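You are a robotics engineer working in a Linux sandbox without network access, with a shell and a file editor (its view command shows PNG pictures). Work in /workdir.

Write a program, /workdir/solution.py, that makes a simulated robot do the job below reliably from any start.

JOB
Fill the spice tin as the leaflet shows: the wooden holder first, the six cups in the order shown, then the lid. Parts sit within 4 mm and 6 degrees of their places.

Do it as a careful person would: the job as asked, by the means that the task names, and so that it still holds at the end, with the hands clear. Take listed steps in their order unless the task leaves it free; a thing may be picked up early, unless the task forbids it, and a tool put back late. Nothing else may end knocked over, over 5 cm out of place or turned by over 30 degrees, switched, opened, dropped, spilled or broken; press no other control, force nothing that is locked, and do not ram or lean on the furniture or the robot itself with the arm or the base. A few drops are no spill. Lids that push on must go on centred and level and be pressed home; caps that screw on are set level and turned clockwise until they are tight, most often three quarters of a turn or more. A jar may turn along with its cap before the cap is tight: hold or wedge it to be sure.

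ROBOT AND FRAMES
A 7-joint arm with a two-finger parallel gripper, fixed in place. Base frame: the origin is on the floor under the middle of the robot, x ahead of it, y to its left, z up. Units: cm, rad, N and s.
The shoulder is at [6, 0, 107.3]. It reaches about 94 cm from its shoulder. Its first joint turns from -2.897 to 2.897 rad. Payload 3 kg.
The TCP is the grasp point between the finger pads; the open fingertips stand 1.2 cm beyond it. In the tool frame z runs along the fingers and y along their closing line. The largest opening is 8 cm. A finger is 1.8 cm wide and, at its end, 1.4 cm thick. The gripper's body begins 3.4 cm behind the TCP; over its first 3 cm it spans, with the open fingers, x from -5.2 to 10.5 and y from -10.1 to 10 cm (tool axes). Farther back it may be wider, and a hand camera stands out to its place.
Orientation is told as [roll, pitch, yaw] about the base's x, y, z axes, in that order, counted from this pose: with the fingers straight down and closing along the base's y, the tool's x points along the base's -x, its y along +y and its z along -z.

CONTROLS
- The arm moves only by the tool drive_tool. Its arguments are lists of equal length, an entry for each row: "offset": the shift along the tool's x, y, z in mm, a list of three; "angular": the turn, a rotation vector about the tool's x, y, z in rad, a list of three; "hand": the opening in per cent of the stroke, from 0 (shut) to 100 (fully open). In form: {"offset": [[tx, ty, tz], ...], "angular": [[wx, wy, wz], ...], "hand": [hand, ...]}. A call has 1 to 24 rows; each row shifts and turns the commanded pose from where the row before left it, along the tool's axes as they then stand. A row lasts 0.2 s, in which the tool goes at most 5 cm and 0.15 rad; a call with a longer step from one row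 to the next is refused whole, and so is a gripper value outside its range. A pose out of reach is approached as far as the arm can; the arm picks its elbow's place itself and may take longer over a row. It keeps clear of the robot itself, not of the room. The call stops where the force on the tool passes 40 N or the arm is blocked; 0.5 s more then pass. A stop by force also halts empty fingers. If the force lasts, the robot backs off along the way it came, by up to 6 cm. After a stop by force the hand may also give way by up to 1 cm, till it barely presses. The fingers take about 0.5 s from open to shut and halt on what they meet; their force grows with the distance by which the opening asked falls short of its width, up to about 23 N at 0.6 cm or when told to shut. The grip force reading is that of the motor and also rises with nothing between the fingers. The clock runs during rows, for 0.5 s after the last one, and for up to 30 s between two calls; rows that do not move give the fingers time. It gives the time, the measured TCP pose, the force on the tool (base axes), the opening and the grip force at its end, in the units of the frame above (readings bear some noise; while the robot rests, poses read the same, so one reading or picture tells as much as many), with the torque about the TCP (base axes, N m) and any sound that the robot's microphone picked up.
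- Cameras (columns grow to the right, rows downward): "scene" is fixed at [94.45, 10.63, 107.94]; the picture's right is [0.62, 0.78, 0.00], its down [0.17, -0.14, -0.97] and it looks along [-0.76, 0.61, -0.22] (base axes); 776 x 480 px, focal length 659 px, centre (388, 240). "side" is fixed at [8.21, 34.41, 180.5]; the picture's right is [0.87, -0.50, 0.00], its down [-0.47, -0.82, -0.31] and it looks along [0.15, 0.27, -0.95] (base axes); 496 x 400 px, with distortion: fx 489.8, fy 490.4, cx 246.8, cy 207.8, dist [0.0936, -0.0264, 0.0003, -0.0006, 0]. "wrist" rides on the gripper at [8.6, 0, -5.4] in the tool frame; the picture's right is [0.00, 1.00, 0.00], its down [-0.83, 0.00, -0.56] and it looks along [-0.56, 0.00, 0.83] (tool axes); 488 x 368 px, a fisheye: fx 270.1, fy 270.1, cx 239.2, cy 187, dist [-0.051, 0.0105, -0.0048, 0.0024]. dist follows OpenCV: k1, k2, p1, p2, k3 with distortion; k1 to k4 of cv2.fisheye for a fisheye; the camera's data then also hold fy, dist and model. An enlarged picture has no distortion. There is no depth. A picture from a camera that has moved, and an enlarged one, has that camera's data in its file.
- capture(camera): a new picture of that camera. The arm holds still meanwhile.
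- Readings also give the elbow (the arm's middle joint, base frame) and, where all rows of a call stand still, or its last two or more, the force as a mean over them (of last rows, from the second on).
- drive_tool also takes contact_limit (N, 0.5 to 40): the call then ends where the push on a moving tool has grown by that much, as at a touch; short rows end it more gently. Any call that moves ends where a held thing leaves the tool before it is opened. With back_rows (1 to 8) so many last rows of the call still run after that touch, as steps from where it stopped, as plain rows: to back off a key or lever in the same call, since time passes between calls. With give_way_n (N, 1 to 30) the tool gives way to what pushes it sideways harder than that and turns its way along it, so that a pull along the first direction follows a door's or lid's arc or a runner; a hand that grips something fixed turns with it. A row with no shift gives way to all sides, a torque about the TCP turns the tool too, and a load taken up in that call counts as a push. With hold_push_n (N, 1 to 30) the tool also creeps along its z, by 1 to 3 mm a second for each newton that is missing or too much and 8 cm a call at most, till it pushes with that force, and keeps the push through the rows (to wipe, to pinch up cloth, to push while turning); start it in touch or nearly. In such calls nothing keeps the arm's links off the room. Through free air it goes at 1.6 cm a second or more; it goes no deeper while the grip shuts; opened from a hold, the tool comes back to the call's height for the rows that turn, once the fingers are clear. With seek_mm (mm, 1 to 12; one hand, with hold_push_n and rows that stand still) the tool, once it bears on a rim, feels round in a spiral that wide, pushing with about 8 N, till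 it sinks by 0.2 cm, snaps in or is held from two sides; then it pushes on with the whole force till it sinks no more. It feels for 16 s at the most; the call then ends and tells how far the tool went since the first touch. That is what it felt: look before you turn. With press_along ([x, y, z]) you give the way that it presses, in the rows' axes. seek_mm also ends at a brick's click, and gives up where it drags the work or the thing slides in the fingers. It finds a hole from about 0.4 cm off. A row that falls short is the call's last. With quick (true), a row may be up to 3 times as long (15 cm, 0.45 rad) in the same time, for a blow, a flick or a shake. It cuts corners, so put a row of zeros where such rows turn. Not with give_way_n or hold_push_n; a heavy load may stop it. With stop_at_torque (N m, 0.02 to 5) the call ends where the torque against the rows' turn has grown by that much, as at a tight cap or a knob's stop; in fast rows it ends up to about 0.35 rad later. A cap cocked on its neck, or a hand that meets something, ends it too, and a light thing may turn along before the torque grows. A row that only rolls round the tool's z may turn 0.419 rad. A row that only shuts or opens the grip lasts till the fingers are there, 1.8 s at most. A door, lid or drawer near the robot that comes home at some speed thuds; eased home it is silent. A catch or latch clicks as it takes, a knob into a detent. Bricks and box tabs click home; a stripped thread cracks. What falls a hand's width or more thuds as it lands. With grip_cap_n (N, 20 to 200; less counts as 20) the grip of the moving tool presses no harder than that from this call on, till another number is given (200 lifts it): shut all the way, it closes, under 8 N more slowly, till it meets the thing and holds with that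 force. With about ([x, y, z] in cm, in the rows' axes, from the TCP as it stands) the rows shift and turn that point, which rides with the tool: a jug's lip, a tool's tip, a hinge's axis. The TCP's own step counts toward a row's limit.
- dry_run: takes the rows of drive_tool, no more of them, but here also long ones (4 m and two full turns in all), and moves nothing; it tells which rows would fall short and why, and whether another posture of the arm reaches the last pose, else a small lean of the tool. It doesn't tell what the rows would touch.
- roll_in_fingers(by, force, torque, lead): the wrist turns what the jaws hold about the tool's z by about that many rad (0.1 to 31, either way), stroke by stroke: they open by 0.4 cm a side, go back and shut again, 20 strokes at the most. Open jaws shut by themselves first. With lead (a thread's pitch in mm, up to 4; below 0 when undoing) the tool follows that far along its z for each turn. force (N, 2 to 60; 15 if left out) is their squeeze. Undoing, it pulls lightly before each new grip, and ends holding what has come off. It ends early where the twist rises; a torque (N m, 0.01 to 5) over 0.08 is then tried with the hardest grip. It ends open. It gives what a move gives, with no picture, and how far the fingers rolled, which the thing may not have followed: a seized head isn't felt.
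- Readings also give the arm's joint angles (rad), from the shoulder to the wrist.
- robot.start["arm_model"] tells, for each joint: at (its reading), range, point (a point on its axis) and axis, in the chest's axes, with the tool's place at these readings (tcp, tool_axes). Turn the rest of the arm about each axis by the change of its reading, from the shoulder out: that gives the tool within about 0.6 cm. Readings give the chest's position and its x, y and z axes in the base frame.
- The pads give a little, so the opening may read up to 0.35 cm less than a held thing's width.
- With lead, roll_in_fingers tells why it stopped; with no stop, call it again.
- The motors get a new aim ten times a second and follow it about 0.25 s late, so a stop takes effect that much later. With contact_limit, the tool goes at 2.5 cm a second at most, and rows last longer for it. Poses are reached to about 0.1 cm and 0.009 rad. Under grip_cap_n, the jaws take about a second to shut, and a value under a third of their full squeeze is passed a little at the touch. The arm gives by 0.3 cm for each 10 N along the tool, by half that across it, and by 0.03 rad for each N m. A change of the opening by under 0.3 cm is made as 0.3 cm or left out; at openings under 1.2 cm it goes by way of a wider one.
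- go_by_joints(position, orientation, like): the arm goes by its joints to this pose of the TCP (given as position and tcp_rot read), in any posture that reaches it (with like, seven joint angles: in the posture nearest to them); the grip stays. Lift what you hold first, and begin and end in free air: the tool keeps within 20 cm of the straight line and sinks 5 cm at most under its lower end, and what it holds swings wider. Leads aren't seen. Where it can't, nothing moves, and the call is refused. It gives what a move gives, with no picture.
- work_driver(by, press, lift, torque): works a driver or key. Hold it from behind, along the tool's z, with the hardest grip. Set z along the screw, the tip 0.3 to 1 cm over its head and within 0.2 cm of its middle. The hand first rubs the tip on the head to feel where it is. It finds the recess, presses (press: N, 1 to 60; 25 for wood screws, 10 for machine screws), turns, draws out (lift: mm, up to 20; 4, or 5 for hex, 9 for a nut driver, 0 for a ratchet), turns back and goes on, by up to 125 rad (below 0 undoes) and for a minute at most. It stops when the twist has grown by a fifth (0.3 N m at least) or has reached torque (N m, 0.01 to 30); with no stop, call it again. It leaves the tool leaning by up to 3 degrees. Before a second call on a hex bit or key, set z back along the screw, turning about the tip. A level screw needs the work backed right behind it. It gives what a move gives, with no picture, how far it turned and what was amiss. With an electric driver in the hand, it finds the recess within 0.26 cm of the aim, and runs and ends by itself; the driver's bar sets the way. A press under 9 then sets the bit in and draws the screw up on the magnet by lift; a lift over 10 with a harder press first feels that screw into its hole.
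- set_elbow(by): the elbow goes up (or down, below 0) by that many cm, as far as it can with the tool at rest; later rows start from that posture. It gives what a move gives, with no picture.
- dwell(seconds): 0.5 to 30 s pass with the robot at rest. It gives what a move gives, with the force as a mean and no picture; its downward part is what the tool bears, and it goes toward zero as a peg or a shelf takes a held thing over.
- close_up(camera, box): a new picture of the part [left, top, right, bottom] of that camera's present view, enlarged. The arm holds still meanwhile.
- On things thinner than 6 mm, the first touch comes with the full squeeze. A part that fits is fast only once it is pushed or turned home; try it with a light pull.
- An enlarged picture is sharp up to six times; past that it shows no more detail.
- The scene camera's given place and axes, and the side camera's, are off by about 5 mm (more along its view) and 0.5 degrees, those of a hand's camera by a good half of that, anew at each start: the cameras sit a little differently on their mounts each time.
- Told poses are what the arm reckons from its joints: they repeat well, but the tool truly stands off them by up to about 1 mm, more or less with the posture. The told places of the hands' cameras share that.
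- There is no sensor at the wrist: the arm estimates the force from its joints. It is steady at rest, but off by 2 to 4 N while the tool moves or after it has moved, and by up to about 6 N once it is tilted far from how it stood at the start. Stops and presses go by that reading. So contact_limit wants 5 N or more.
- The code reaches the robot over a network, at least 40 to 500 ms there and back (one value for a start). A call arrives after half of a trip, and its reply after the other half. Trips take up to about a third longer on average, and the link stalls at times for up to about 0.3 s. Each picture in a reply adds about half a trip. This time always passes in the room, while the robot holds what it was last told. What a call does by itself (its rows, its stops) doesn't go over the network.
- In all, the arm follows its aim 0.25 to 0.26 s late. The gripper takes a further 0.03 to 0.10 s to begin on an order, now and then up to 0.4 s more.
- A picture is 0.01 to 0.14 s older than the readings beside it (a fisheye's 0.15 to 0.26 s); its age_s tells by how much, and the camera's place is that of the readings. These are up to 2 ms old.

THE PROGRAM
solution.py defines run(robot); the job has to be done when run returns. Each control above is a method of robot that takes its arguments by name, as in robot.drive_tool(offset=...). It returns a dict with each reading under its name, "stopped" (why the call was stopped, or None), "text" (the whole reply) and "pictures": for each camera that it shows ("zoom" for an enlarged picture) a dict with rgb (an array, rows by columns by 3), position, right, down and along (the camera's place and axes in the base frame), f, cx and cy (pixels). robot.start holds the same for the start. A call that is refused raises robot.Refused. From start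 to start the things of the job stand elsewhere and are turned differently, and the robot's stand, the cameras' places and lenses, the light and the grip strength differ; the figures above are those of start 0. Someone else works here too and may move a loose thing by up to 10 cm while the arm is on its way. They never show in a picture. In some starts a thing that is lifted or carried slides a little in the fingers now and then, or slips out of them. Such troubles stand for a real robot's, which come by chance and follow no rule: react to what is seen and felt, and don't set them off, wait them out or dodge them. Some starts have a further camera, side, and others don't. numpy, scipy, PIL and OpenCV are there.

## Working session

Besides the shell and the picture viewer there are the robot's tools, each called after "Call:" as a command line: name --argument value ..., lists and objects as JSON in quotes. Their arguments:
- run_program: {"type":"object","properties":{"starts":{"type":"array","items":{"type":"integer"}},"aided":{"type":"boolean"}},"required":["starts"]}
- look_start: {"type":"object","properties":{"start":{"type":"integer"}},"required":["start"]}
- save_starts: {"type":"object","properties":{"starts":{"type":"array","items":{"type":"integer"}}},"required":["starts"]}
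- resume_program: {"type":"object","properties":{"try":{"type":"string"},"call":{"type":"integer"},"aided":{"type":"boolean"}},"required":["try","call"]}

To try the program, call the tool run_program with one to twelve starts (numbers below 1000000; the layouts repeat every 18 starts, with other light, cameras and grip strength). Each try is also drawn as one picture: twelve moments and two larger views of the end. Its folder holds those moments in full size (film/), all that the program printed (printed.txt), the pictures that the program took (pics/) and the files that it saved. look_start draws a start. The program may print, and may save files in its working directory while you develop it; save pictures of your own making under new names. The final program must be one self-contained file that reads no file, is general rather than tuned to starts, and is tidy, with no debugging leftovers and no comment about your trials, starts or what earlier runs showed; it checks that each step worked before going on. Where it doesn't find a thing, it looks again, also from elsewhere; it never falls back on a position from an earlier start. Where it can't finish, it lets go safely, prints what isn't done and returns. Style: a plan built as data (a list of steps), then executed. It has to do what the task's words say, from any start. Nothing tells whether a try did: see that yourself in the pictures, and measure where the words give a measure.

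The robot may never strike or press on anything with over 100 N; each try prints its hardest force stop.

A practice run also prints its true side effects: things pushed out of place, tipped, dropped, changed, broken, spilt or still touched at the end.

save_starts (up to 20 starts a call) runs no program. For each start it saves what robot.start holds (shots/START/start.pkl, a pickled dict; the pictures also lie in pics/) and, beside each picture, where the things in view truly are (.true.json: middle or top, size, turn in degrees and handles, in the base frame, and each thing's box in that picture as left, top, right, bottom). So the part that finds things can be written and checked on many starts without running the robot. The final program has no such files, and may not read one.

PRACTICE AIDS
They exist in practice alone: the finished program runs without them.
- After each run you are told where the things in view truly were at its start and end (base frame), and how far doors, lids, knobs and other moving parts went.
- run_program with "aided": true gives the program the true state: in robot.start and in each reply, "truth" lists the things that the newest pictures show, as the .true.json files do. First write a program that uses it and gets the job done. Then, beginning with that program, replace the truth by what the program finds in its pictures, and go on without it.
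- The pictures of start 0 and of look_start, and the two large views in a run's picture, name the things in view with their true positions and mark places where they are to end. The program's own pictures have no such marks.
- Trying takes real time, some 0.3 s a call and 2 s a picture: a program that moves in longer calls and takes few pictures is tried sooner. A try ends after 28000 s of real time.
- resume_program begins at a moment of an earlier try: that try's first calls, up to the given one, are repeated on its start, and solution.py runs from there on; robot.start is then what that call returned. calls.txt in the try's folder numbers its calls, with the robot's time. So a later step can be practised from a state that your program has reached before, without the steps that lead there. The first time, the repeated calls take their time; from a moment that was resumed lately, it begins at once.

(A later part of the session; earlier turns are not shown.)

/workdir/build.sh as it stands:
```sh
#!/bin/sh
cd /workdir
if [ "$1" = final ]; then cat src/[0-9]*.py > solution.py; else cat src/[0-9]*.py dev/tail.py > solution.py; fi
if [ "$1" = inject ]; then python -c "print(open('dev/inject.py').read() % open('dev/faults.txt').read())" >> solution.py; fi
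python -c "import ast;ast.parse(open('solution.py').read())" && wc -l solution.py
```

```bash
cd /workdir && cat src/25_fallen.py src/30_arm.py src/40_grip.py
```

```text
# ---------------------------------------------------------------- finding a cup that has tipped over

def unknown_edges(view, bodies):
    """A picture's edge field, faint edges too, without those of the known bodies."""
    field = edge_field(view.image, 0.9, caution=1.5)
    for shape, pose in bodies:
        for x, y, z, radius in shape.rings:
            for level in (z, -shape.foot) if shape is HOLDER else (z,):
                pixels = view.project(carry(pose, circle(np.array([x, y, level]), radius, 90)))
                cv2.polylines(field, [pixels.round().astype(np.int32)], True, (0, 0), 4)
    return field


def silhouette_match(view, field, middles, axes):
    """How well cups with these middles and axes agree with a picture's edge field."""
    spokes, half = circle(np.zeros(3), 1.0, 14), CUP.foot / 2
    front = spokes[spokes[:, 0] > 0]
    walls = [(0, side * CUP.radius, height) for side in (-1, 1) for height in (-1.4, 0, 1.4)]
    points = np.vstack([CUP.radius * spokes + half * UP, CUP.radius * front - half * UP, walls])
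    tangents = np.vstack([np.cross(UP, spokes), np.cross(UP, front), [UP] * len(walls)])
    sights = view.camera[:3, 3] - middles
    nearer = axes * np.sign((axes * sights).sum(-1, keepdims=True))
    sideways = unit(np.cross(nearer, sights))
    turns = np.stack([np.cross(sideways, nearer), sideways, nearer], 1)
    points = points @ turns + middles[:, None]
    return edge_match(field, view.project(points), image_normals(view, points, tangents @ turns)).mean(-1)


def at_rest(middles, axes, bodies):
    """Cups made possible: none is inside a body, and with nothing to lean on they stand or lie."""
    room = distance_to(bodies, middles)
    alone = room > 3.6
    level = unit(axes * np.where(np.abs(axes[:, 2:]) < 0.85, (1, 1, 0), UP))
    axes = np.where(alone[:, None], level, axes)
    lowest = TABLE_HEIGHT + CUP.foot / 2 * np.abs(axes[:, 2]) + CUP.radius * np.hypot(*axes.T[:2])
    heights = np.where(alone, lowest, np.maximum(middles[:, 2], lowest))
    return np.column_stack([middles[:, :2], heights])[room > 1.1], axes[room > 1.1]


def spot_tipped(views, centre, span, bodies):
    """The middle and axis of the cup that pictures from several sides agree on best, and how well."""
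    random = np.random.default_rng()
    fields = [unknown_edges(view, bodies) for view in views]
    low, high = np.r_[centre[:2] - span, TABLE_HEIGHT + 2], np.r_[centre[:2] + span, TABLE_HEIGHT + 7]
    middles, axes = random.uniform(low, high, (100000, 3)), unit(random.normal(size=(100000, 3)))
    for blur, kept in zip(np.geomspace(3.0, 0.6, 8), np.geomspace(2000, 10, 8).astype(int)):
        middles, axes = at_rest(middles, axes, bodies)
        scores = np.mean([silhouette_match(view, cv2.GaussianBlur(field, (0, 0), blur), middles, axes)
                          for view, field in zip(views, fields)], 0)
        best = np.resize(np.argsort(-scores)[:kept], max(4000, 12 * kept))
        found = middles[best[0]], axes[best[0]], scores[best[0]]
        middles = random.normal(middles[best], 0.1 * blur)
        axes = unit(random.normal(axes[best], 0.04 * blur))
    return found


def cup_pose(middle, axis):
    """The pose of a cup whose mouth points along the axis."""
    turn = frame(turn=bearing(axis) * UP) @ frame(turn=(0, np.arccos(np.clip(axis[2], -1, 1)), 0))
    return nudge(turn, middle + CUP.foot / 2 * axis)


def which_way_round(views, middle, axis, table_colour):
    """The pose of a tipped cup. Its bottom mirrors the table, or shines white if it is on top."""
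    def facing(view, end):
        return view.sees(circle(middle, CUP.radius, 12)).mean() * end @ unit(view.camera[:3, 3] - middle)

    view, end = max(((view, end) for view in views for end in (axis, -axis)), key=lambda pair: facing(*pair))
    face = cup_pose(middle, end)
    colour = np.median(view.colour_at(carry(face, circle(np.zeros(3), 1.2, 24))), 0) - table_colour
    bottom = spice_in(view, face, table_colour) == "salt" if end[2] > 0.9 else likeness(colour, "table") > 0.5
    return cup_pose(middle, -end) if bottom else face

# ---------------------------------------------------------------- arm

SHOULDER = np.array([6.0, 0.0, 107.3])
FINGERS_DOWN = frame(turn=(0, np.pi, 0))
ARM_REACH = 71.2            # shoulder to wrist, just short of a stretched elbow
TWIST_RANGE = (-1.85, 3.45)  # the hand's heading against the arm's azimuth
STROKE = 8.0
# Elbow-up postures, fingers down: the TCP's radius and height, the shoulder's and elbow's angles.
SPREAD_OUT = (46.0, 107.3, -0.2, 2.3)
FOLDED_UP = (7.0, 154.0, -0.65, 1.15)
BEFORE_MAST, BEHIND_MAST = 2.0, 3.0     # azimuths either side of the mast on the robot's stand


class Trouble(Exception):
    """A step has not worked and may be tried again."""


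def azimuth(position):
    return bearing(position - SHOULDER)


def tool_pose(position, heading, lean=0.0):
    """Fingers down, camera behind; leaning points the fingers towards the heading."""
    return frame(position, heading * UP) @ frame(turn=(0, -lean, 0)) @ FINGERS_DOWN


def heading_of(tool):
    return bearing(tool[:3, 1]) - np.pi / 2


def twist_of(tool):
    middle = np.mean(TWIST_RANGE)
    return middle + wrap(heading_of(tool) - azimuth(tool[:3, 3]) - middle)


def flange_of(tool):
    """Where the hand joins the arm, from the shoulder."""
    return tool[:3, 3] - 20.7 * tool[:3, 2] - SHOULDER


def overreach(tool):
    """How far the wrist would lie beyond the arm's reach; below 0 where it is within."""
    flange = flange_of(tool)
    along = flange @ tool[:3, 2]
    across = np.linalg.norm(flange - along * tool[:3, 2])
    return np.hypot(along, across - 8.8) - ARM_REACH


def reachable(tool):
    return overreach(tool) <= 0 and TWIST_RANGE[0] <= twist_of(tool) <= TWIST_RANGE[1]


def within_reach(tool):
    """The pose, drawn towards the robot as far as its reach demands."""
    while overreach(tool) > 0.3:
        tool = nudge(tool, -0.1 * direction(azimuth(tool[:3, 3])))
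    return tool


def path_between(start, goal, step):
    """Poses on an arc about the shoulder, eased at both ends, turning the way the wrist allows."""
    upright = [nudge(pose, turn=-heading_of(pose) * UP)[:3, :3] for pose in (start, goal)]
    bend = Rotation.from_matrix(upright[1] @ upright[0].T).as_rotvec()
    first, last = (np.array([apart(pose, frame(SHOULDER)), pose[2, 3], azimuth(pose[:3, 3]), twist_of(pose)])
                   for pose in (start, goal))
    outward, upward, swing, twist = change = last - first
    length = np.linalg.norm([outward, upward, swing * max(first[0], last[0])])
    rows = max(length / step, np.hypot(abs(swing) + abs(twist), np.linalg.norm(bend)) / 0.115)
    speeds = np.ones(max(1, int(np.ceil(rows))))
    if len(speeds) > 2:
        speeds = np.r_[1 / 3, 2 / 3, speeds[2:], 2 / 3, 1 / 3]
    poses = []
    for part in np.cumsum(speeds) / speeds.sum():
        radius, height, angle, twisted = first + part * change
        pose = frame((*(SHOULDER + radius * direction(angle))[:2], height), part * bend)
        pose[:3, :3] = pose[:3, :3] @ upright[0]
        poses.append(within_reach(nudge(pose, turn=(angle + twisted) * UP)))
    return poses


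class Arm:
    """Moves the tool to absolute poses."""

    def __init__(self, robot):
        self.robot = robot
        self.reading = robot.start
        self.aim = self.pose
        self.gap = STROKE
        self.held = None

    @property
    def pose(self):
        turn = Rotation.from_euler("xyz", self.reading["tcp_rot"]).as_rotvec()
        return frame(self.reading["position"], turn) @ FINGERS_DOWN

    @property
    def opening(self):
        return self.reading["opening"]

    def drive(self, poses, **options):
        """Run through the poses. False if a touch or a limit has ended the move early."""
        for first in range(0, len(poses), 24):
            chunk = poses[first:first + 24]
            steps = [relative(a, b) for a, b in zip([self.aim] + chunk, chunk)]
            self.reading = self.robot.drive_tool(
                offset=[(10 * step[:3, 3]).tolist() for step in steps],
                angular=[Rotation.from_matrix(step[:3, :3]).as_rotvec().tolist() for step in steps],
                hand=[100 * self.gap / STROKE] * len(steps), **options)
            arrived = self.follow(chunk[-1])
            if self.held and (self.opening < 1.0 or "left the tool" in (self.reading["stopped"] or "")):
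                raise Trouble("it slipped out of the fingers")
            if not arrived:
                return False
        return True

    def follow(self, aim):
        """Keep track of the pose that the robot takes for the commanded one. True if it is the aim."""
        miss = relative(aim, self.pose)
        shift, turn = miss[:3, 3], Rotation.from_matrix(miss[:3, :3]).as_rotvec()
        error = np.linalg.norm(shift) + 10 * np.linalg.norm(turn)
        short = "out of reach" in self.reading["text"]
        ended = bool(self.reading["stopped"]) or error > (0.6 if short else 1.8)
        share = 1.0 if ended or short else 0.15
        self.aim = aim @ frame(share * shift, share * turn)
        return not ended

    def move(self, *goals, step=3.0, **options):
        poses = [self.aim]
        for goal in goals:
            poses += path_between(poses[-1], goal, step)
        return self.drive(poses[1:] + [poses[-1]], **options)

    def take_posture(self, angle, posture):
        """Go by the joints to a posture at about this azimuth. False if there is no way."""
        radius, height, shoulder, elbow = posture
        for turn in (angle, angle + 0.04, angle - 0.04, angle - 0.08):
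            first = min(turn, 2.7)      # near its limit, the first joint leaves the rest to the third
            with suppress(self.robot.Refused):
                self.reading = self.robot.go_by_joints(
                    position=[*(SHOULDER + radius * direction(turn))[:2].tolist(), height],
                    orientation=[0, 0, turn],
                    like=[first, shoulder, turn - first, elbow, 0, np.pi - shoulder - elbow, 0])
                self.aim = self.pose
                return True
        return False

    def face(self, angle):
        """Turn to this azimuth, elbow up. From behind the mast the way leads over the shoulder."""
        detour = ((BEHIND_MAST, SPREAD_OUT), (BEHIND_MAST, FOLDED_UP), (angle, FOLDED_UP), (angle, SPREAD_OUT))
        return self.take_posture(angle, SPREAD_OUT) or all(self.take_posture(*stop) for stop in detour)

    def set_gap(self, gap):
        self.gap = float(np.clip(gap, 0, STROKE))
        self.drive([self.aim] * 2)

    def shut_on(self, width):
        """Shut the fingers, in small steps where they meet a part of this width."""
        for gap in (width + 0.3, width - 0.3, 0.0):
            self.set_gap(gap)


# ---------------------------------------------------------------- choosing a grip

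HEADINGS = np.linspace(0, 2 * np.pi, 72, endpoint=False)
LEANS = np.arange(-0.8, 0.36, 0.05)     # beyond these the camera or the hand's body comes too low
RIGHTING_LEANS = (-0.8, 0.45)


def hand_points(gap):
    """Points on the fingers and on the underside of the hand and its camera, in the tool frame."""
    fingers = [(x, side * (gap / 2 + part * finger_thickness(depth)), depth)
               for depth in (1.2, 0.6, 0.0, -0.6, -1.3, -2.1) for x in (-0.9, 0, 0.9)
               for part in (0, 0.5, 1) for side in (-1, 1)]
    body = [(x, y, z) for x, z, half in ((-2.1, -3.3, 10), (2.1, -3.3, 10), (-5.2, -6, 5), (10, -5.4, 4))
            for y in np.arange(-half, half + 1)]
    return np.array(fingers + body)


def clearance(tools, gap, bodies):
    """How far the hand stays from the bodies and the table at each of the tool poses."""
    points = hand_points(gap) @ tools[:, :3, :3].transpose(0, 2, 1) + tools[:, None, :3, 3]
    near = [(shape, pose) for shape, pose in bodies if apart(pose, tools[0]) < shape.radius + 16]
    return np.minimum(distance_to(near, points), points[..., 2] - TABLE_HEIGHT).min(1)


def widest_gap(tool, width, bodies):
    """The opening round a part that leaves the fingers as much room outside as inside."""
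    plays = np.arange(0.3, 1.3, 0.1)
    room = [min(play, clearance(tool[None], width + 2 * play, bodies)[0] + 0.1) for play in plays]
    return width + 2 * plays[np.argmax(room)]


def strain(tool):
    """How near the arm comes to being stretched, cramped or twisted to its limit; 50 beyond it."""
    stretched = max(0, overreach(tool) + 1.5)
    cramped = max(0, 38 - np.hypot(*flange_of(tool)[:2]))
    twisted = max(0, abs(twist_of(tool) - np.mean(TWIST_RANGE)) - 2.45)
    return (0 if reachable(tool) else 50) + 0.1 * stretched + 0.03 * cramped + 0.5 * twisted


def rate_tools(tools, gap, bodies, room):
    """What speaks against each tool pose: strain on the arm, or less than the wanted room."""
    return np.array([strain(tool) for tool in tools]) + 3 * np.maximum(0, room - clearance(tools, gap, bodies))


def tools_about(pose, grip, turns):
    """The tool poses that hold a part at this pose, for each of its turns about its axis."""
    return np.array([pose @ frame(turn=angle * UP) @ grip for angle in HEADINGS[::len(HEADINGS) // turns]])


def rate_placing(tools, shape, bodies, tin):
    """As rate_tools, and the camera should stand over the tin to see into it."""
    camera = tools[:, :2, 3] + 8.6 * tools[:, :2, 0]
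    return rate_tools(tools, shape.width + 0.5, bodies, 0.4) + 0.02 * np.linalg.norm(camera - tin[:2, 3], axis=1)


def choose_grip(shape, pose, goal, bodies, tin):
    """The tool's pose in a part's frame that suits both where the part is and where it goes."""
    best = (np.inf, None)
    for lean in sorted(LEANS, key=abs):
        for offset in (0.0, 0.5, -0.5) if shape is CUP else (0.0,):
            cost = abs(lean) + 0.3 * abs(offset)
            if cost >= best[0]:
                continue
            grip = tool_pose((offset, 0, shape.grip_z), 0.0, lean)
            picks, places = (tools_about(end, grip, len(HEADINGS)) for end in (pose, goal))
            picking = rate_tools(picks, shape.width + 1.4, bodies, 0.8)
            picking += [0.02 * abs(twist_of(tool)) for tool in picks]
            placing = rate_placing(places, shape, bodies, tin).reshape(shape.turns, -1).min(0)
            costs = cost + picking + np.tile(placing, shape.turns)
            if costs.min() < best[0]:
                best = costs.min(), relative(pose, picks[costs.argmin()])
    if best[0] >= 50:
        raise Trouble("it is out of reach")
    return best[1]


def choose_righting(pose, bodies):
    """How to take a tipped cup: the tool's pose, the width gripped, the lean to set it down with.

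    Taken by its wall, it turns towards upright; where there is no room, it is moved by its ends.
    """
    axis, (least, most) = pose[:3, 2], RIGHTING_LEANS
    centre = carry(pose, (1.5 * axis[2] - CUP.foot / 2) * UP)
    turn = min(tilt(pose), most - least)
    options = [(tool_pose(centre, heading + behind, first) @ frame(-0.6 * UP), CUP.width, last, first ** 2 + last ** 2)
               for heading in (HEADINGS if axis[2] < -0.97 else [bearing(axis)])
               for lean in np.linspace(least, most - turn, 5)
               for behind, first, last in ((0.0, lean, lean + turn), (np.pi, lean + turn, lean))]
    if abs(axis[2]) < 0.2:
        options += [(tool_pose(centre + 1.4 * UP, bearing(axis) + side), CUP.foot, 0.0, 3.0) for side in (-1.57, 1.57)]
    costs = [cost + rate_tools(tool[None], width + 1.4, bodies, 0.8)[0] for tool, width, _, cost in options]
    if min(costs) >= 50:
        raise Trouble("it has tipped over out of reach")
    return options[np.argmin(costs)][:3]
```

```bash
cd /workdir && cat src/50_eye.py
```

```text
# ---------------------------------------------------------------- knowing where the parts are

# How far a part may be from its expected pose: along x, y, z, then about them.
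STANDING = (1.0, 1.0, 0.8, 0.0, 0.0, 0.15)
JUST_FOUND = (1.0, 1.0, 0.8, 0.0, 0.0, 0.53)
ASKEW = (1.5, 1.5, 2.0, 0.4, 0.4, 0.53)
LOOSE = (0.7, 0.7, 0.7, 0.15, 0.15, 0.15)
SETTLED = (0.3, 0.3, 0.15, 0.0, 0.0, 0.03)
# The share of its visible edges that a picture has to show of a known part, and of a new find.
KNOWN, NEW, NEW_CUP = 0.62, 0.7, 0.79


class Eye:
    """Finds and measures the parts with the hand camera, and remembers their poses."""

    def __init__(self, robot, arm):
        self.robot, self.arm = robot, arm
        self.lens = robot.start["pictures"]["wrist"]
        self.mount = relative(arm.pose, told_pose(self.lens))
        self.table_colour = None
        self.poses = {}             # in the base frame, but the held part's in the tool frame
        self.packed = ["tin"]       # the tin and what moves with it

    @property
    def camera(self):
        return self.arm.pose @ self.mount

    def pose(self, name):
        return self.arm.pose @ self.poses[name] if name == self.arm.held else self.poses[name]

    def keep(self, name, pose):
        self.poses[name] = relative(self.arm.pose, pose) if name == self.arm.held else pose

    def hold(self, name):
        """Note which part rides with the tool from now on, if any."""
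        poses = {known: self.pose(known) for known in self.poses}
        self.arm.held = name
        for known, pose in poses.items():
            self.keep(known, pose)

    def bodies_but(self, *names):
        return [(SHAPES[name], self.pose(name)) for name in self.poses if name not in names]

    def view_of(self, reply, camera):
        return View(reply["pictures"][camera], self.camera, self.arm.pose, self.arm.opening)

    def wide(self):
        return self.view_of(self.robot.capture(camera="wrist"), "wrist")

    def zoom(self, pose, radius):
        """A picture, as large as can be, of the disc of this radius about the pose."""
        pixels = project(self.lens, self.camera, carry(pose, circle(np.zeros(3), radius, 36)))
        size = np.array(self.lens["rgb"].shape[1::-1])
        box = np.r_[np.clip(pixels.min(0), 0, size - 40), np.clip(pixels.max(0), 40, size)]
        if max(box[2:] - box[:2]) > 0.65 * size[0]:
            return self.wide()
        return self.view_of(self.robot.close_up(camera="wrist", box=box.astype(int).tolist()), "zoom")

    def measure(self, names, spread, new_place=None):
        """Measure parts as one rigid group, near the first one's pose. False if they aren't there."""
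        first, known = names[0], new_place is None
        guess = self.pose(first) if known else new_place
        group = [(SHAPES[first], guess)]
        group += [(SHAPES[name], guess @ relative(self.pose(first), self.pose(name))) for name in names[1:]]
        view = self.zoom(guess, SHAPES[first].radius + spread[0])
        spread = np.array(spread) * (1, 1, 1, 1, 1, "holder" in names)
        quality, motion = best_fit(view, group, spread, self.bodies_but(*names))
        if not (quality >= KNOWN if known else self.plausible(first, motion @ guess, view, quality)):
            return False
        for name, (_, pose) in zip(names, group):
            self.keep(name, motion @ pose)
        return True

    def plausible(self, name, pose, view, quality):
        """Whether a find is clearly seen, rests on something and, if a cup, holds the right spice."""
        shape = SHAPES[name]
        underside = carry(pose, np.vstack([circle(-shape.foot * UP, share * shape.radius, 72)
                                           for share in (0.4, 0.7, 1.0)]))
        heights = underside[:, 2] - TABLE_HEIGHT
        stands = heights.max() < 1.4 and tilt(pose) < 0.1
        leans = distance_to(self.bodies_but(*self.group(name)), underside).min() < 0.6
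        faces = pose[:3, 2] @ unit((view.camera - pose)[:3, 3]) > 0.45
        if not (faces and heights.min() > -1.4 and (stands or leans)):
            return False
        if shape is CUP:
            return quality >= NEW_CUP and spice_in(view, pose, self.table_colour) == name
        return quality >= NEW

    def group(self, name):
        return self.packed if name == "tin" else [name]

    def locate(self, names, centre, span, askew=False):
        """Search one wide picture for parts, and confirm each close up. Returns those not found."""
        view = self.wide()
        if view.table_colour() is not None:
            self.table_colour = view.table_colour()
        if self.table_colour is None:
            return names
        hiding = [(SHAPES[name], self.pose(name)) for name in [self.arm.held] if name]
        rests = ((0.0, JUST_FOUND), (0.0, ASKEW), (2.5, ASKEW), (5.0, ASKEW)) if askew else ((0.0, JUST_FOUND),)

        def found(name):
            last = self.poses[name] if name == "tin" and name in self.poses else np.eye(4)
            for rise, spread in rests:
                level = np.r_[centre[:2], TABLE_HEIGHT + SHAPES[name].foot + rise]
                for place in spot(view, name, level, span, self.table_colour, hiding):
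                    if self.measure(self.group(name), spread, nudge(last, place - last[:3, 3])):
                        return True
            return False

        return [name for name in names if not found(name)]

    def locate_tipped(self, name, views):
        """Search pictures from several sides of a cup's last place for it, lying any way."""
        middle, axis, score = spot_tipped(views, self.pose(name)[:3, 3], 18, self.bodies_but(name))
        if score < 0.41:
            raise Trouble(f"the {name} cannot be found")
        self.keep(name, which_way_round(views, middle, axis, self.table_colour))

    def track(self, name):
        """Measure a part anew where it was; if it is gone, search the picture round about."""
        spread = STANDING if tilt(self.pose(name)) < 0.02 else LOOSE
        if not self.measure(self.group(name), spread) and self.locate([name], self.pose(name)[:3, 3], 16):
            raise Trouble(f"the {name} is not where it was")

    def confirm(self, name):
        """See that a part has not moved, but keep its pose as it was measured from a better side."""
        poses = dict(self.poses)
        there = self.measure(self.group(name), SETTLED) and apart(poses[name], self.poses[name]) < 0.35
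        self.poses = poses
        if not there:
            raise Trouble(f"the {name} is not where it was")

    def track_held(self):
        if not (self.measure([self.arm.held], LOOSE) or self.measure([self.arm.held], ASKEW)):
            raise Trouble("it cannot be made out in the fingers")

    def adjust_mount(self, sightings):
        """Correct the camera's mount so that sightings of one point agree. False if none does.

        A sighting is the tool's pose, and the point as the camera measured it from there.
        """
        def misses(values):
            mount = self.mount @ frame(values[:3], values[3:])
            points = np.array([carry(tool @ mount, point) for tool, point in sightings])
            return (points - points.mean(0)).ravel()

        values = least_squares(lambda v: np.r_[misses(v) / 0.03, v[:3] / 0.3, v[3:] / 0.005], np.zeros(6)).x
        if np.abs(misses(values)).max() > 0.12:
            return False
        self.mount = self.mount @ frame(values[:3], values[3:])
        return True
```

```bash
cd /workdir && cat src/60_job.py
```

```text
# ---------------------------------------------------------------- the plan

@dataclass(frozen=True)
class Step:
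    part: str
    base: str               # the part that takes it
    seat: tuple             # where its origin ends, in the frame of the base
    depth: float            # how far it sinks in before it is home
    slack: float            # how far short of home it may be let go
    press: float = 0.0      # the force that presses it home
    covers: tuple = ()      # earlier steps that have to hold still before this one hides them


def cup_step(spice, hour):
    """A cup goes into the hole at this hour of the leaflet's view from above."""
    return Step(spice, "holder", (*HOLES[hour][:2], 2.6), depth=1.6, slack=1.3)


CUP_STEPS = (
    cup_step("chilli", 1),
    cup_step("turmeric", 3),
    cup_step("cumin", 9),
    cup_step("fennel", 11),
    cup_step("salt", 5),
    cup_step("mustard", 7),
)
PLAN = [
    Step("holder", "tin", (0, 0, -3.1), depth=4.8, slack=0.4),
    *CUP_STEPS,
    Step("lid", "tin", (0, 0, 0.3), depth=0.6, slack=0.3, press=20.0, covers=CUP_STEPS),
]
# Where to look from when searching: azimuth against the table's, and distance from the shoulder.
SURVEY = [(0.0, 46), (-0.55, 46), (0.55, 46), (0.4, 60), (0.0, 60), (-0.4, 60), (-1.0, 46), (1.0, 46)]
# How to look at the place where a part was last seen: twist, and how far to stand back.
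LOOKS = [(0.0, 0), (1.5, 7), (3.1, 4), (-1.5, 7), (0.0, 7)]
# How to look at one cup to learn the camera's mount: twist, lean, height over the cup.
CALIBRATION = [(0.0, 0.3, 9), (-1.5, -0.35, 8), (0.0, 0.0, 16), (1.5, -0.35, 8), (3.1, 0.0, 8)]
TWELVE_O_CLOCK = 0.17       # the far side of the tin, against the line from the shoulder
TRAVEL_HEIGHT = TABLE_HEIGHT + 11.5
LOOK_HEIGHT = TABLE_HEIGHT + 20
SWING_HEIGHT = TABLE_HEIGHT + 22                # for moves by the joints, which stray more
CARRY_HEIGHT = TABLE_HEIGHT + TIN.foot + 1.8    # of a carried part's underside
TOUCH = 7.0                 # the growth of force that ends a guarded move
ATTEMPTS = 10


# ---------------------------------------------------------------- doing it

def table_azimuth(pictures):
    """The direction in which the first pictures show the table within the arm's reach."""
    centre = np.r_[SHOULDER[:2], TABLE_HEIGHT]
    points = np.vstack([circle(centre, radius, 180) for radius in range(50, 90, 2)])
    on_table = np.zeros(len(points), bool)
    for view in map(View, pictures.values()):
        colour = view.table_colour()
        if colour is not None:
            on_table |= view.sees(points) & (likeness(view.colour_at(points) - colour, "table") > 0.8)
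    if not on_table.any():
        raise Trouble("the table is not in sight")
    return azimuth(points[on_table].mean(0))


class Job:
    """Carries out the steps of the plan, checks each, and mends what has gone wrong."""

    def __init__(self, robot):
        self.robot = robot
        self.arm = Arm(robot)
        self.eye = Eye(robot, self.arm)
        self.middle = azimuth(self.arm.pose[:3, 3])     # of the table
        self.homes = {}                                 # where each part stood on the table

    # ------------------------------------------------------------ getting about

    def go(self, *goals, **options):
        if not self.arm.move(*goals, **options):
            raise Trouble("the hand has touched something" if self.arm.reading["stopped"]
                          else "the arm has fallen short")

    def rise_to(self, height):
        if self.arm.aim[2, 3] < height:
            self.arm.move(at_height(self.arm.aim, height), step=1.5)

    def travel(self, goal):
        """Rise clear of the parts, then go to a goal that is clear of them too."""
        self.go(at_height(self.arm.aim, max(self.arm.aim[2, 3], TRAVEL_HEIGHT)), goal)

    # ------------------------------------------------------------ searching

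    def survey_pose(self, turn, radius):
        angle = min(self.middle + turn, BEFORE_MAST)
        return tool_pose(SHOULDER + radius * direction(angle), angle, -0.12)

    def survey(self, names):
        """Look over the table until the parts are found. Returns those that are not."""
        self.rise_to(SWING_HEIGHT)
        self.arm.face(self.middle)
        for turn, radius in SURVEY:
            if names:
                self.arm.move(self.survey_pose(turn, radius))
                place = self.arm.pose[:3, 3]
                names = self.eye.locate(names, place + 14 * direction(azimuth(place)), 45)
        return names

    def look_at(self, place, twist, back):
        heading = azimuth(place) + twist
        self.rise_to(TRAVEL_HEIGHT)
        self.arm.move(at_height(tool_pose(place - back * direction(heading), heading, -0.1), LOOK_HEIGHT))

    def second_look(self, name):
        """Whether a cup that has just been found shows in the same pose from another side."""
        pose = self.eye.pose(name)
        self.look_at(pose[:3, 3], 0.0 if abs(twist_of(self.arm.aim)) > 0.7 else 1.5, 0)
        return self.eye.measure([name], STANDING if tilt(pose) < 0.02 else LOOSE, new_place=pose)

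    def sightings(self, name, last):
        """Look for a part round its last pose, then all over; yields whether each look found it."""
        for look in LOOKS if last is not None else ():
            self.look_at(last[:3, 3], *look)
            yield not self.eye.locate([name], last[:3, 3], 20, askew=name != "tin")
        yield not self.survey([name])

    def find(self, name):
        """Find a part anew. A cup that has been handled and is not found may have tipped over."""
        last = self.eye.poses.get(name)
        self.arm.set_gap(STROKE)
        for seen in self.sightings(name, last):
            if seen and (name not in SPICES or self.second_look(name)):
                return
        self.eye.poses.pop(name, None)
        if last is not None:
            self.eye.keep(name, last)
        if name in SPICES and name in self.homes:
            self.right(name)
            raise Trouble("it had tipped over")
        raise Trouble(f"the {name} cannot be found")

    def calibrate(self):
        """Learn how the camera sits on its mount, from one cup seen from several sides."""
        arm, eye = self.arm, self.eye
        cups = [name for name in SPICES if name in eye.poses]
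        for name in sorted(cups, key=lambda cup: abs(apart(eye.pose(cup), frame(SHOULDER)) - 52)):
            readings = []
            for twist, lean, height in CALIBRATION:
                place = eye.pose(name)[:3, 3]
                self.travel(tool_pose(place + height * UP, azimuth(place) + twist, lean))
                if not eye.measure([name], STANDING):
                    self.find(name)
                    break
                readings.append((arm.pose, relative(eye.camera, eye.pose(name))[:3, 3]))
            if len(readings) == len(CALIBRATION) and eye.adjust_mount(readings):
                return
        raise Trouble("the hand camera cannot be calibrated")

    def prepare(self):
        self.middle = table_azimuth(self.robot.start["pictures"])
        self.survey(list(SHAPES))
        self.calibrate()

    # ------------------------------------------------------------ taking and letting go

    def reach_round(self, name, grasp, width):
        self.arm.gap = widest_gap(grasp, width, self.eye.bodies_but(name))
        self.go(nudge(grasp, 4 * UP))
        self.go(grasp, step=0.3, contact_limit=TOUCH)

    def approach(self, step):
        """Bring the open hand over the part, following it if it has moved. Returns the grip."""
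        name, eye = step.part, self.eye
        self.arm.gap = STROKE
        for _ in range(4):
            expected, tin = eye.pose(name), eye.pose("tin")
            grip = choose_grip(SHAPES[name], expected, self.goal(step), eye.bodies_but(name), tin)
            self.travel(nudge(expected @ grip, 8 * UP))
            eye.track(name)
            if sum(difference(expected, eye.pose(name)) * (1, 15)) < 1.8:
                return grip
        raise Trouble("it does not stay in its place")

    def pick(self, step):
        """Take hold of the part, with a last look at it before the fingers shut."""
        name, shape, arm, eye = step.part, SHAPES[step.part], self.arm, self.eye
        grip = self.approach(step)
        self.reach_round(name, eye.pose(name) @ grip, shape.width)
        if not eye.measure([name], SETTLED if tilt(eye.pose(name)) < 0.02 else LOOSE):
            raise Trouble("it is not between the fingers")
        pose = eye.pose(name)
        if pose[2, 3] < TABLE_HEIGHT + shape.foot + 0.5 and apart(pose, eye.pose("tin")) > TIN.radius:
            self.homes[name] = pose
        self.go(pose @ grip)
        arm.shut_on(shape.width)
        if abs(arm.opening - shape.width) > 0.5:
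            raise Trouble("the fingers have not shut on it")
        eye.hold(name)

    def right(self, name):
        """Take a tipped cup, turn it towards upright, and set it down where it last stood."""
        eye, views = self.eye, []
        for look in LOOKS:
            self.look_at(eye.pose(name)[:3, 3], *look)
            views.append(eye.wide())
        eye.locate_tipped(name, views)
        grasp, width, lean = choose_righting(eye.pose(name), eye.bodies_but(name))
        self.travel(nudge(grasp, 9 * UP))
        self.reach_round(name, grasp, width)
        self.arm.shut_on(width)
        eye.hold(name)
        eye.keep(name, self.arm.pose @ np.linalg.inv(tool_pose(-1.0 * UP, 0.0, lean)))
        self.put_back()

    def let_go(self):
        name, arm = self.arm.held, self.arm
        self.eye.hold(None)
        arm.set_gap(widest_gap(arm.pose, SHAPES[name].width, self.eye.bodies_but(name)))
        self.go(nudge(arm.aim, 2 * UP), step=0.5)
        self.go(nudge(arm.aim, 8 * UP))
        arm.set_gap(STROKE)

    def put_back(self):
        """Stand the held part where it last stood on the table."""
        name, arm = self.arm.held, self.arm
        tool = self.tool_for(name, self.homes.get(name, self.eye.pose(name)))
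        height = tool[2, 3] + CARRY_HEIGHT - TABLE_HEIGHT
        arm.move(at_height(arm.aim, height), at_height(tool, height))
        for _ in range(3):
            if arm.aim[2, 3] > tool[2, 3] + 1.5:
                arm.move(nudge(tool, -1.0 * UP), step=0.2, contact_limit=TOUCH)
        self.let_go()

    def free_hand(self):
        """Whatever has happened, end with the hand empty, open and over the parts."""
        arm = self.arm
        with suppress(Trouble, self.robot.Refused):
            if arm.held and arm.opening > 1.0:
                self.put_back()
        self.eye.hold(None)
        if arm.gap == 0.0 and arm.opening > 1.0:
            arm.set_gap(arm.opening + 0.6)
        self.rise_to(TRAVEL_HEIGHT + 3)
        arm.set_gap(STROKE)

    # ------------------------------------------------------------ placing

    def goal(self, step):
        """The part's final pose, by the latest measurement of the part that takes it."""
        base = self.eye.pose(step.base)
        twelve = azimuth(base[:3, 3]) + TWELVE_O_CLOCK
        return frame(carry(base, np.array(step.seat)), twelve * UP)

    def tool_for(self, name, goal):
        """The best tool pose that brings the held part, as it sits in the fingers, to the goal."""
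        shape, eye = SHAPES[name], self.eye
        tools = tools_about(goal, relative(eye.pose(name), self.arm.pose), shape.turns)
        costs = rate_placing(tools, shape, eye.bodies_but(name), eye.pose("tin"))
        costs += [0.05 * abs(twist_of(tool) - twist_of(self.arm.aim)) for tool in tools]
        return tools[costs.argmin()]

    def lift(self):
        name = self.arm.held
        self.go(nudge(self.arm.aim, (CARRY_HEIGHT + SHAPES[name].foot - self.eye.pose(name)[2, 3]) * UP))
        self.eye.track_held()

    def bring(self, step):
        """Carry the part over its place, with a look at the tin from where it doesn't hide it."""
        shape, goal = SHAPES[step.part], self.goal(step)
        rise = (CARRY_HEIGHT + shape.foot - goal[2, 3]) * UP
        tool = nudge(self.tool_for(step.part, goal), rise)
        if shape is not CUP:
            side = tool[:3, 1] * np.sign(tool[:3, 1] @ (self.arm.aim - tool)[:3, 3])
            tool = nudge(tool, 8 * side - 2 * direction(azimuth(goal[:3, 3])))
        self.go(tool)
        self.eye.track_held()
        if shape is CUP:
            self.eye.track("tin")
        else:
            self.eye.confirm("tin")
        self.go(nudge(self.tool_for(step.part, self.goal(step)), rise))

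    def insert(self, step):
        """Line the part up just over its place and lower it until it bears. True if it is in."""
        name, arm, eye = step.part, self.arm, self.eye
        entry = (step.depth + 0.8) * UP
        if not arm.move(nudge(self.tool_for(name, self.goal(step)), entry), step=0.5, contact_limit=TOUCH):
            return False
        eye.track_held()
        if step.base == "holder":
            eye.measure(eye.packed, SETTLED)
            eye.measure(eye.packed[1:], SETTLED)    # the holder has some play in the tin
        goal = self.goal(step)
        seat = self.tool_for(name, goal)
        self.go(nudge(seat, entry))
        for limit in (TOUCH - 1, TOUCH + 1):
            arm.move(nudge(seat, -0.25 * UP), step=0.12, contact_limit=limit)
            eye.track_held()
            short, level = (eye.pose(name) - goal)[2, 3], tilt(eye.pose(name)) < 0.08
            if short < 0.15 or not level:
                break
        return level and short < step.slack

    def press(self, force):
        self.arm.move(nudge(self.arm.aim, -1.0 * UP), step=0.08, contact_limit=force)
        self.arm.move(self.arm.pose)

    def place(self, step):
        """Take the held part to its place and leave it there."""
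        for _ in range(3):
            self.lift()
            self.bring(step)
            if self.insert(step):
                break
        else:
            raise Trouble("it does not go in")
        if step.press:
            self.press(step.press)
        self.let_go()

    # ------------------------------------------------------------ checking

    def seated(self, step):
        """Whether the part, as last measured, sits level in its place."""
        pose = self.eye.pose(step.part)
        miss, wobble = (pose - self.goal(step))[:3, 3], tilt(pose) * SHAPES[step.part].radius
        return np.hypot(*miss[:2]) < 0.38 and abs(miss[2]) < 0.3 and wobble < 0.25

    def check(self, step):
        """See that the part sits in its place, and count it as packed."""
        name, eye = step.part, self.eye
        eye.keep(name, at_height(eye.pose(name), self.goal(step)[2, 3]))
        if not eye.measure([name], LOOSE):
            raise Trouble("it is not seen in its place")
        if not step.covers:
            eye.track("tin")
        if not self.seated(step):
            raise Trouble("it does not sit in its place")
        pose, yaw = eye.pose(name), bearing(self.goal(step)[:3, 0])
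        yaw += wrap(bearing(pose[:3, 0]) - yaw, 2 * np.pi / SHAPES[name].turns)
        eye.keep(name, frame(pose[:3, 3], yaw * UP))
        eye.packed.append(name)

    def attempt(self, step, number):
        """One go at a step. Later ones first find the parts anew."""
        eye = self.eye
        if number % 4 == 3:
            self.survey([name for name in SHAPES if name not in (*eye.packed, step.part)])
        if number or step.base == "tin":
            self.find("tin")
            eye.measure(["tin"], SETTLED)
        if number or step.part not in eye.poses:
            self.find(step.part)
        if step.press or not self.seated(step):
            self.pick(step)
            self.place(step)
        self.check(step)

    def insist(self, name, action):
        """Call the action, with the number of the attempt, until it meets with no trouble."""
        for number in range(ATTEMPTS):
            try:
                return action(number)
            except (Trouble, self.robot.Refused) as trouble:
                print(f"{name}: {trouble}")
                self.free_hand()
        raise Trouble(f"{name}: given up after {ATTEMPTS} attempts")

    def review(self, steps):
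        """Look at packed parts again from above, and mend any step that no longer holds."""
        self.insist("tin", lambda _: self.find("tin"))
        for step in [s for s in steps if not (self.eye.measure([s.part], SETTLED) and self.seated(s))]:
            self.eye.packed.remove(step.part)
            self.carry_out(step)

    def carry_out(self, step):
        if step.covers:
            self.review(step.covers)
        self.insist(step.part, lambda number: self.attempt(step, number))

    def withdraw(self):
        self.free_hand()
        self.rise_to(LOOK_HEIGHT)
        self.arm.move(self.survey_pose(0.0, 46))


def run(robot):
    job = Job(robot)
    try:
        job.insist("first look", lambda _: job.prepare())
        for step in PLAN:
            job.carry_out(step)
        print("The tin is filled and its lid is on.")
    except (Trouble, robot.Refused) as trouble:
        undone = [step.part for step in PLAN if step.part not in job.eye.packed]
        print(f"Stopped ({trouble}). Not done: {', '.join(undone)}.")
    with suppress(robot.Refused):
        job.withdraw()
```

```bash
cd /workdir && cat dev/inject.py dev/faults.txt dev/tail.py dev/sum.py; ls runs | tail -20
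```

```text
# ======== fault injection (development only)
import os, re
_START = int((re.findall(r'start(\d+)', os.getcwd()) or [-1])[-1]); _say('cwd', os.getcwd())
_FAULTS = %s
_todo = list(_FAULTS[_START %% len(_FAULTS)]) if _START >= 0 else [f for g in _FAULTS[:1] for f in g]
_drive2 = Arm.drive; _JOB = []
_init = Job.__init__
def _i(self, robot): _init(self, robot); _JOB.append(self)
Job.__init__ = _i
def _d2(self, poses, **o):
    w = _where()
    for f in list(_todo):
        kind, part, tag, arg = f
        if self.held == part and w == tag and len(poses) > 2:
            _todo.remove(f); _say('INJECT', f); print('INJECT', f)
            if kind == 'slip':
                poses = poses[:max(2, int(len(poses) * arg))]
                if len(poses) > 22: _drive2(self, poses[:-22], **o); poses = poses[-22:]
                steps = [relative(a, b) for a, b in zip([self.aim] + poses, poses)]
                hand = [0.0] * (len(steps) - 2) + [100 * min(8, SHAPES[part].width + 1.5) / 8] * 2
                self.reading = self.robot.drive_tool(offset=[(10 * s[:3, 3]).tolist() for s in steps], angular=[_rv(s).tolist() for s in steps], hand=hand)
                self.aim = self.pose
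                raise Trouble('injected slip')
            if kind == 'tin':
                e = _JOB[0].eye
                for n in e.packed: e.poses[n] = nudge(e.poses[n], arg)
    return _drive2(self, poses, **o)
Arm.drive = _d2
[[('slip','holder','bring',0.6),('slip','turmeric','bring',0.4),('tin','cumin','bring',(6,-4,0)),('slip','salt','insert',0.1),('slip','lid','bring',0.6)],
 [('tin','holder','bring',(3,2,0)),('slip','chilli','bring',0.9),('slip','fennel','bring',0.6),('tin','salt','insert',(1.5,1,0)),('slip','lid','insert',0.1)],
 [('slip','holder','insert',0.1),('slip','cumin','bring',0.75),('tin','mustard','bring',(-7,6,0)),('tin','lid','insert',(1,0.5,0))],
 [('slip','holder','bring',1.0),('slip','mustard','bring',0.85),('slip','lid','bring',1.0)]]


# ======== development logging
import pickle, time, traceback, inspect
np.set_printoptions(precision=2, suppress=True, linewidth=220)
_log = []; _txt = open('dev.txt', 'w'); _S = {'truth': {}}
def _rv(p): return Rotation.from_matrix(p[:3, :3]).as_rotvec()
def _say(*a): print(*a, file=_txt, flush=True)
def _where(): return '/'.join([f.function for f in inspect.stack(0)[2:] if f.function in vars(Job) and f.function not in ('go', 'travel', 'carry_out', 'prepare', 'place', 'reach_round', 'shut_on', 'look_at', 'rise_to', 'attempt', 'insist', 'approach', 'sightings')][::-1])
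def _short(n): return {'spice tin': 'tin', 'wooden cup holder': 'holder', 'spice tin lid': 'lid'}.get(n, n.replace(' cup', ''))
_fit = fit
def fit(view, group, spread, others=()):
    t = time.process_time(); q, m = _fit(view, group, spread, others)
    g0 = _S['fits'][0]['group'] if _S['fits'] else group
    _S['fits'].append(dict(q=q, m=m @ group[0][1] @ np.linalg.inv(g0[0][1]), group=g0, spread=spread, others=others, t=time.process_time() - t)); _S['view'] = view
    return q, m
_measure = Eye.measure
def _m(self, names, spread, new_place=None):
    guess = new_place
    _S['fits'] = []; ok = _measure(self, names, spread, guess); v = _S['view']; b = max(_S['fits'], key=lambda f: f['q'])
    g = b['group'][0][1]; p = b['m'] @ g; tr = _S['truth'].get(names[0]); extra = ''
    if tr: extra = ' TRUE err %s tilt %s' % (p[:3, 3] - [*tr['centre'][:2], tr['foot_top_z'][0] + SHAPES[names[0]].foot], tr['tilt'])
    if names[0] == self.arm.held or 'pick' in _where(): extra += ' inhand %s' % relative(self.arm.pose, p)[:3, 3]
    _say('#%d' % len(_log), _where(), '+'.join(n[:4] for n in names), 'OK' if ok else 'FAIL', 'q', [round(f['q'], 2) for f in _S['fits']], 'at', p[:3, 3], 'd', (p - g)[:3, 3], 'tilt', np.degrees(p[:2, 2]).round(1), 'yaw %.1f' % np.degrees(_rv(b['m'])[2]), 'f%d' % v.picture['f'] + extra)
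    _log.append(dict(tag=_where(), names=list(names), ok=ok, new=guess is not None, pic=v.picture, camera=v.camera, tool=v.tool, opening=v.opening, green=self.table_colour, spread=spread, q=b['q'], m=b['m'],
                     group=[(n, x[1]) for n, x in zip(names, b['group'])], others=[(n, self.pose(n)) for n in self.poses if n not in names]))
    return ok
Eye.measure = _m
_view_of = Eye.view_of
def _v(self, reply, camera):
    _S['truth'] = {_short(t['name']): t for t in reply.get('truth') or []}
    v = _view_of(self, reply, camera)
    if inspect.stack(0)[2].function == 'locate':
        _say('#%d' % len(_log), _where(), 'WIDE')
        _log.append(dict(tag=_where() + ' wide', names=[], pic=v.picture, camera=v.camera, tool=v.tool, opening=v.opening, group=[], others=[], m=np.eye(4), q=0))
    return v
Eye.view_of = _v
_drive = Arm.drive
def _d(self, poses, **o):
    try: return _drive(self, poses, **o)
    finally:
        r = self.reading; e = relative(poses[-1], self.pose)
        _say('     mv', _where(), 't%.0f' % r['clock'], 'n%d' % len(poses), o or '', 'to', self.pose[:3, 3], 'tw %.2f' % twist_of(self.pose), 'lean %.2f' % np.arcsin(self.pose[2, 0] * -1), 'err', (self.pose - poses[-1])[:3, 3], '%.3f' % np.linalg.norm(_rv(e)), 'F', np.array(r['wrist_force']), 'op', r['opening'], 'j3 %.2f j7 %.2f' % (r['joint angles'][2], r['joint angles'][6]) if 'joint angles' in r else '', 'SHORT' * ('out of reach' in r['text']), (r['stopped'] or '')[:60], [l for l in r['text'].splitlines() if 'sound' in l.lower() or 'heard' in l.lower()] or '')
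Arm.drive = _d
_adjust = Eye.adjust_mount
def _a(self, s):
    m = self.mount; ok = _adjust(self, s); m = relative(m, self.mount); P = np.array([carry(t @ self.mount, p) for t, p in s]); _say('MOUNT', ok, m[:3, 3], _rv(m) * 1000, 'res %.3f' % np.abs(P - P.mean(0)).max()); return ok
Eye.adjust_mount = _a
_free = Job.free_hand
def _f(self):
    import sys
    if sys.exc_info()[1]: _say('TROUBLE', sys.exc_info()[1])
    _free(self)
Job.free_hand = _f
_run = run
def run(robot):
    _say(list(robot.start.keys()))
    try: _run(robot)
    finally: pickle.dump(_log, open('log.pkl', 'wb'))
_spot_t = spot_tipped
def spot_tipped(*a):
    r = _spot_t(*a); _say('TIPPED score %.2f' % r[2], r[0]); return r
_tipped = Eye.locate_tipped
def _t(self, name, views):
    pickle.dump(dict(name=name, last=self.pose(name)[:3, 3], views=[dict(pic=v.picture, camera=v.camera, tool=v.tool, opening=v.opening) for v in views], truth=_S['truth'], poses=dict(self.poses), green=self.table_colour), open('tipped%d.pkl' % len(_log), 'wb'))
    _tipped(self, name, views); p = self.pose(name); tr = _S['truth'].get(name)
    _say('TIPPED', name, carry(p, -2.1 * UP), 'tilt %.0f' % np.degrees(tilt(p)), 'TRUE', tr and (tr['centre'], tr['tilt']))
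Eye.locate_tipped = _t
import sys,glob,re,numpy as np
np.set_printoptions(precision=2,suppress=True)
for f in sorted(sum((glob.glob(a+'/dev.txt') for a in sys.argv[1:]),[])):
    L=open(f).read().splitlines(); last=''
    n=sum(' mv lift' in l for l in L); fails=[l.split()[0]+' '+' '.join(l.split()[1:3])[:22]+' '+re.search(r'q \[.*?\]',l).group(0) for l in L if ' FAIL ' in l and 'survey' not in l and 'find' not in l]
    print(f[5:-8],'lifts',n,fails)
    for i,l in enumerate(L):
        if l.startswith('TROUBLE'):
            mv=[m for m in L[max(0,i-3):i] if ' mv ' in m][-1:] or ['']
            print('    ',l[8:60],'|',re.sub(r' tw .*?(stopped in row \d+|$)',r' \1',mv[0].strip())[:80])
030_start71
030_start72
030_start73
030_start74
031_start67
031_start70
031_start71
031_start72
031_start74
031_start75
031_start76
031_start77
032_start67
032_start71
032_start78
032_start79
032_start80
032_start81
032_start82
032_start83
```

```bash
cd /workdir && cp -r src old/src_v5 && cat dev/sub.py && awk 'length>110{print FILENAME": "FNR": "length}' src/*.py; python -c "import pyflakes" ; python -c "import pycodestyle"; ./build.sh final && python - <<'E'
import ast,re,collections
src=open('/workdir/solution.py').read(); t=ast.parse(src)
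names=collections.Counter(re.findall(r'[A-Za-z_][A-Za-z_0-9]*',src))
for n in ast.walk(t):
    if isinstance(n,(ast.FunctionDef,ast.ClassDef)) and names[n.name]<2: print('unused def',n.name)
    if isinstance(n,ast.FunctionDef):
        st={x.id for x in ast.walk(n) if isinstance(x,ast.Name) and isinstance(x.ctx,ast.Store)}|{a.arg for a in n.args.args}
        ld={x.id for x in ast.walk(n) if isinstance(x,ast.Name) and isinstance(x.ctx,ast.Load)}
        u=st-ld-{'_','self'}
        if u: print(n.name,'unused',u)
for n in t.body:
    if isinstance(n,ast.Assign):
        for x in ast.walk(n.targets[0]):
            if isinstance(x,ast.Name) and names[x.id]<2: print('unused const',x.id)
E
```

```text
def sub(p,*pairs):
    p='/workdir/'+p; s=open(p).read()
    for a,b in pairs:
        assert a in s,(p,a)
        s=s.replace(a,b)
    open(p,'w').write(s)
src/30_arm.py: 150: 111
src/40_grip.py: 44: 111
src/40_grip.py: 55: 113
src/40_grip.py: 87: 119
src/40_grip.py: 92: 119
src/50_eye.py: 102: 112
1293 solution.py
unused def runTraceback (most recent call last):
  File "<string>", line 1, in <module>
    import pyflakes
ModuleNotFoundError: No module named 'pyflakes'
Traceback (most recent call last):
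  File "<string>", line 1, in <module>
    import pycodestyle
ModuleNotFoundError: No module named 'pycodestyle'
```

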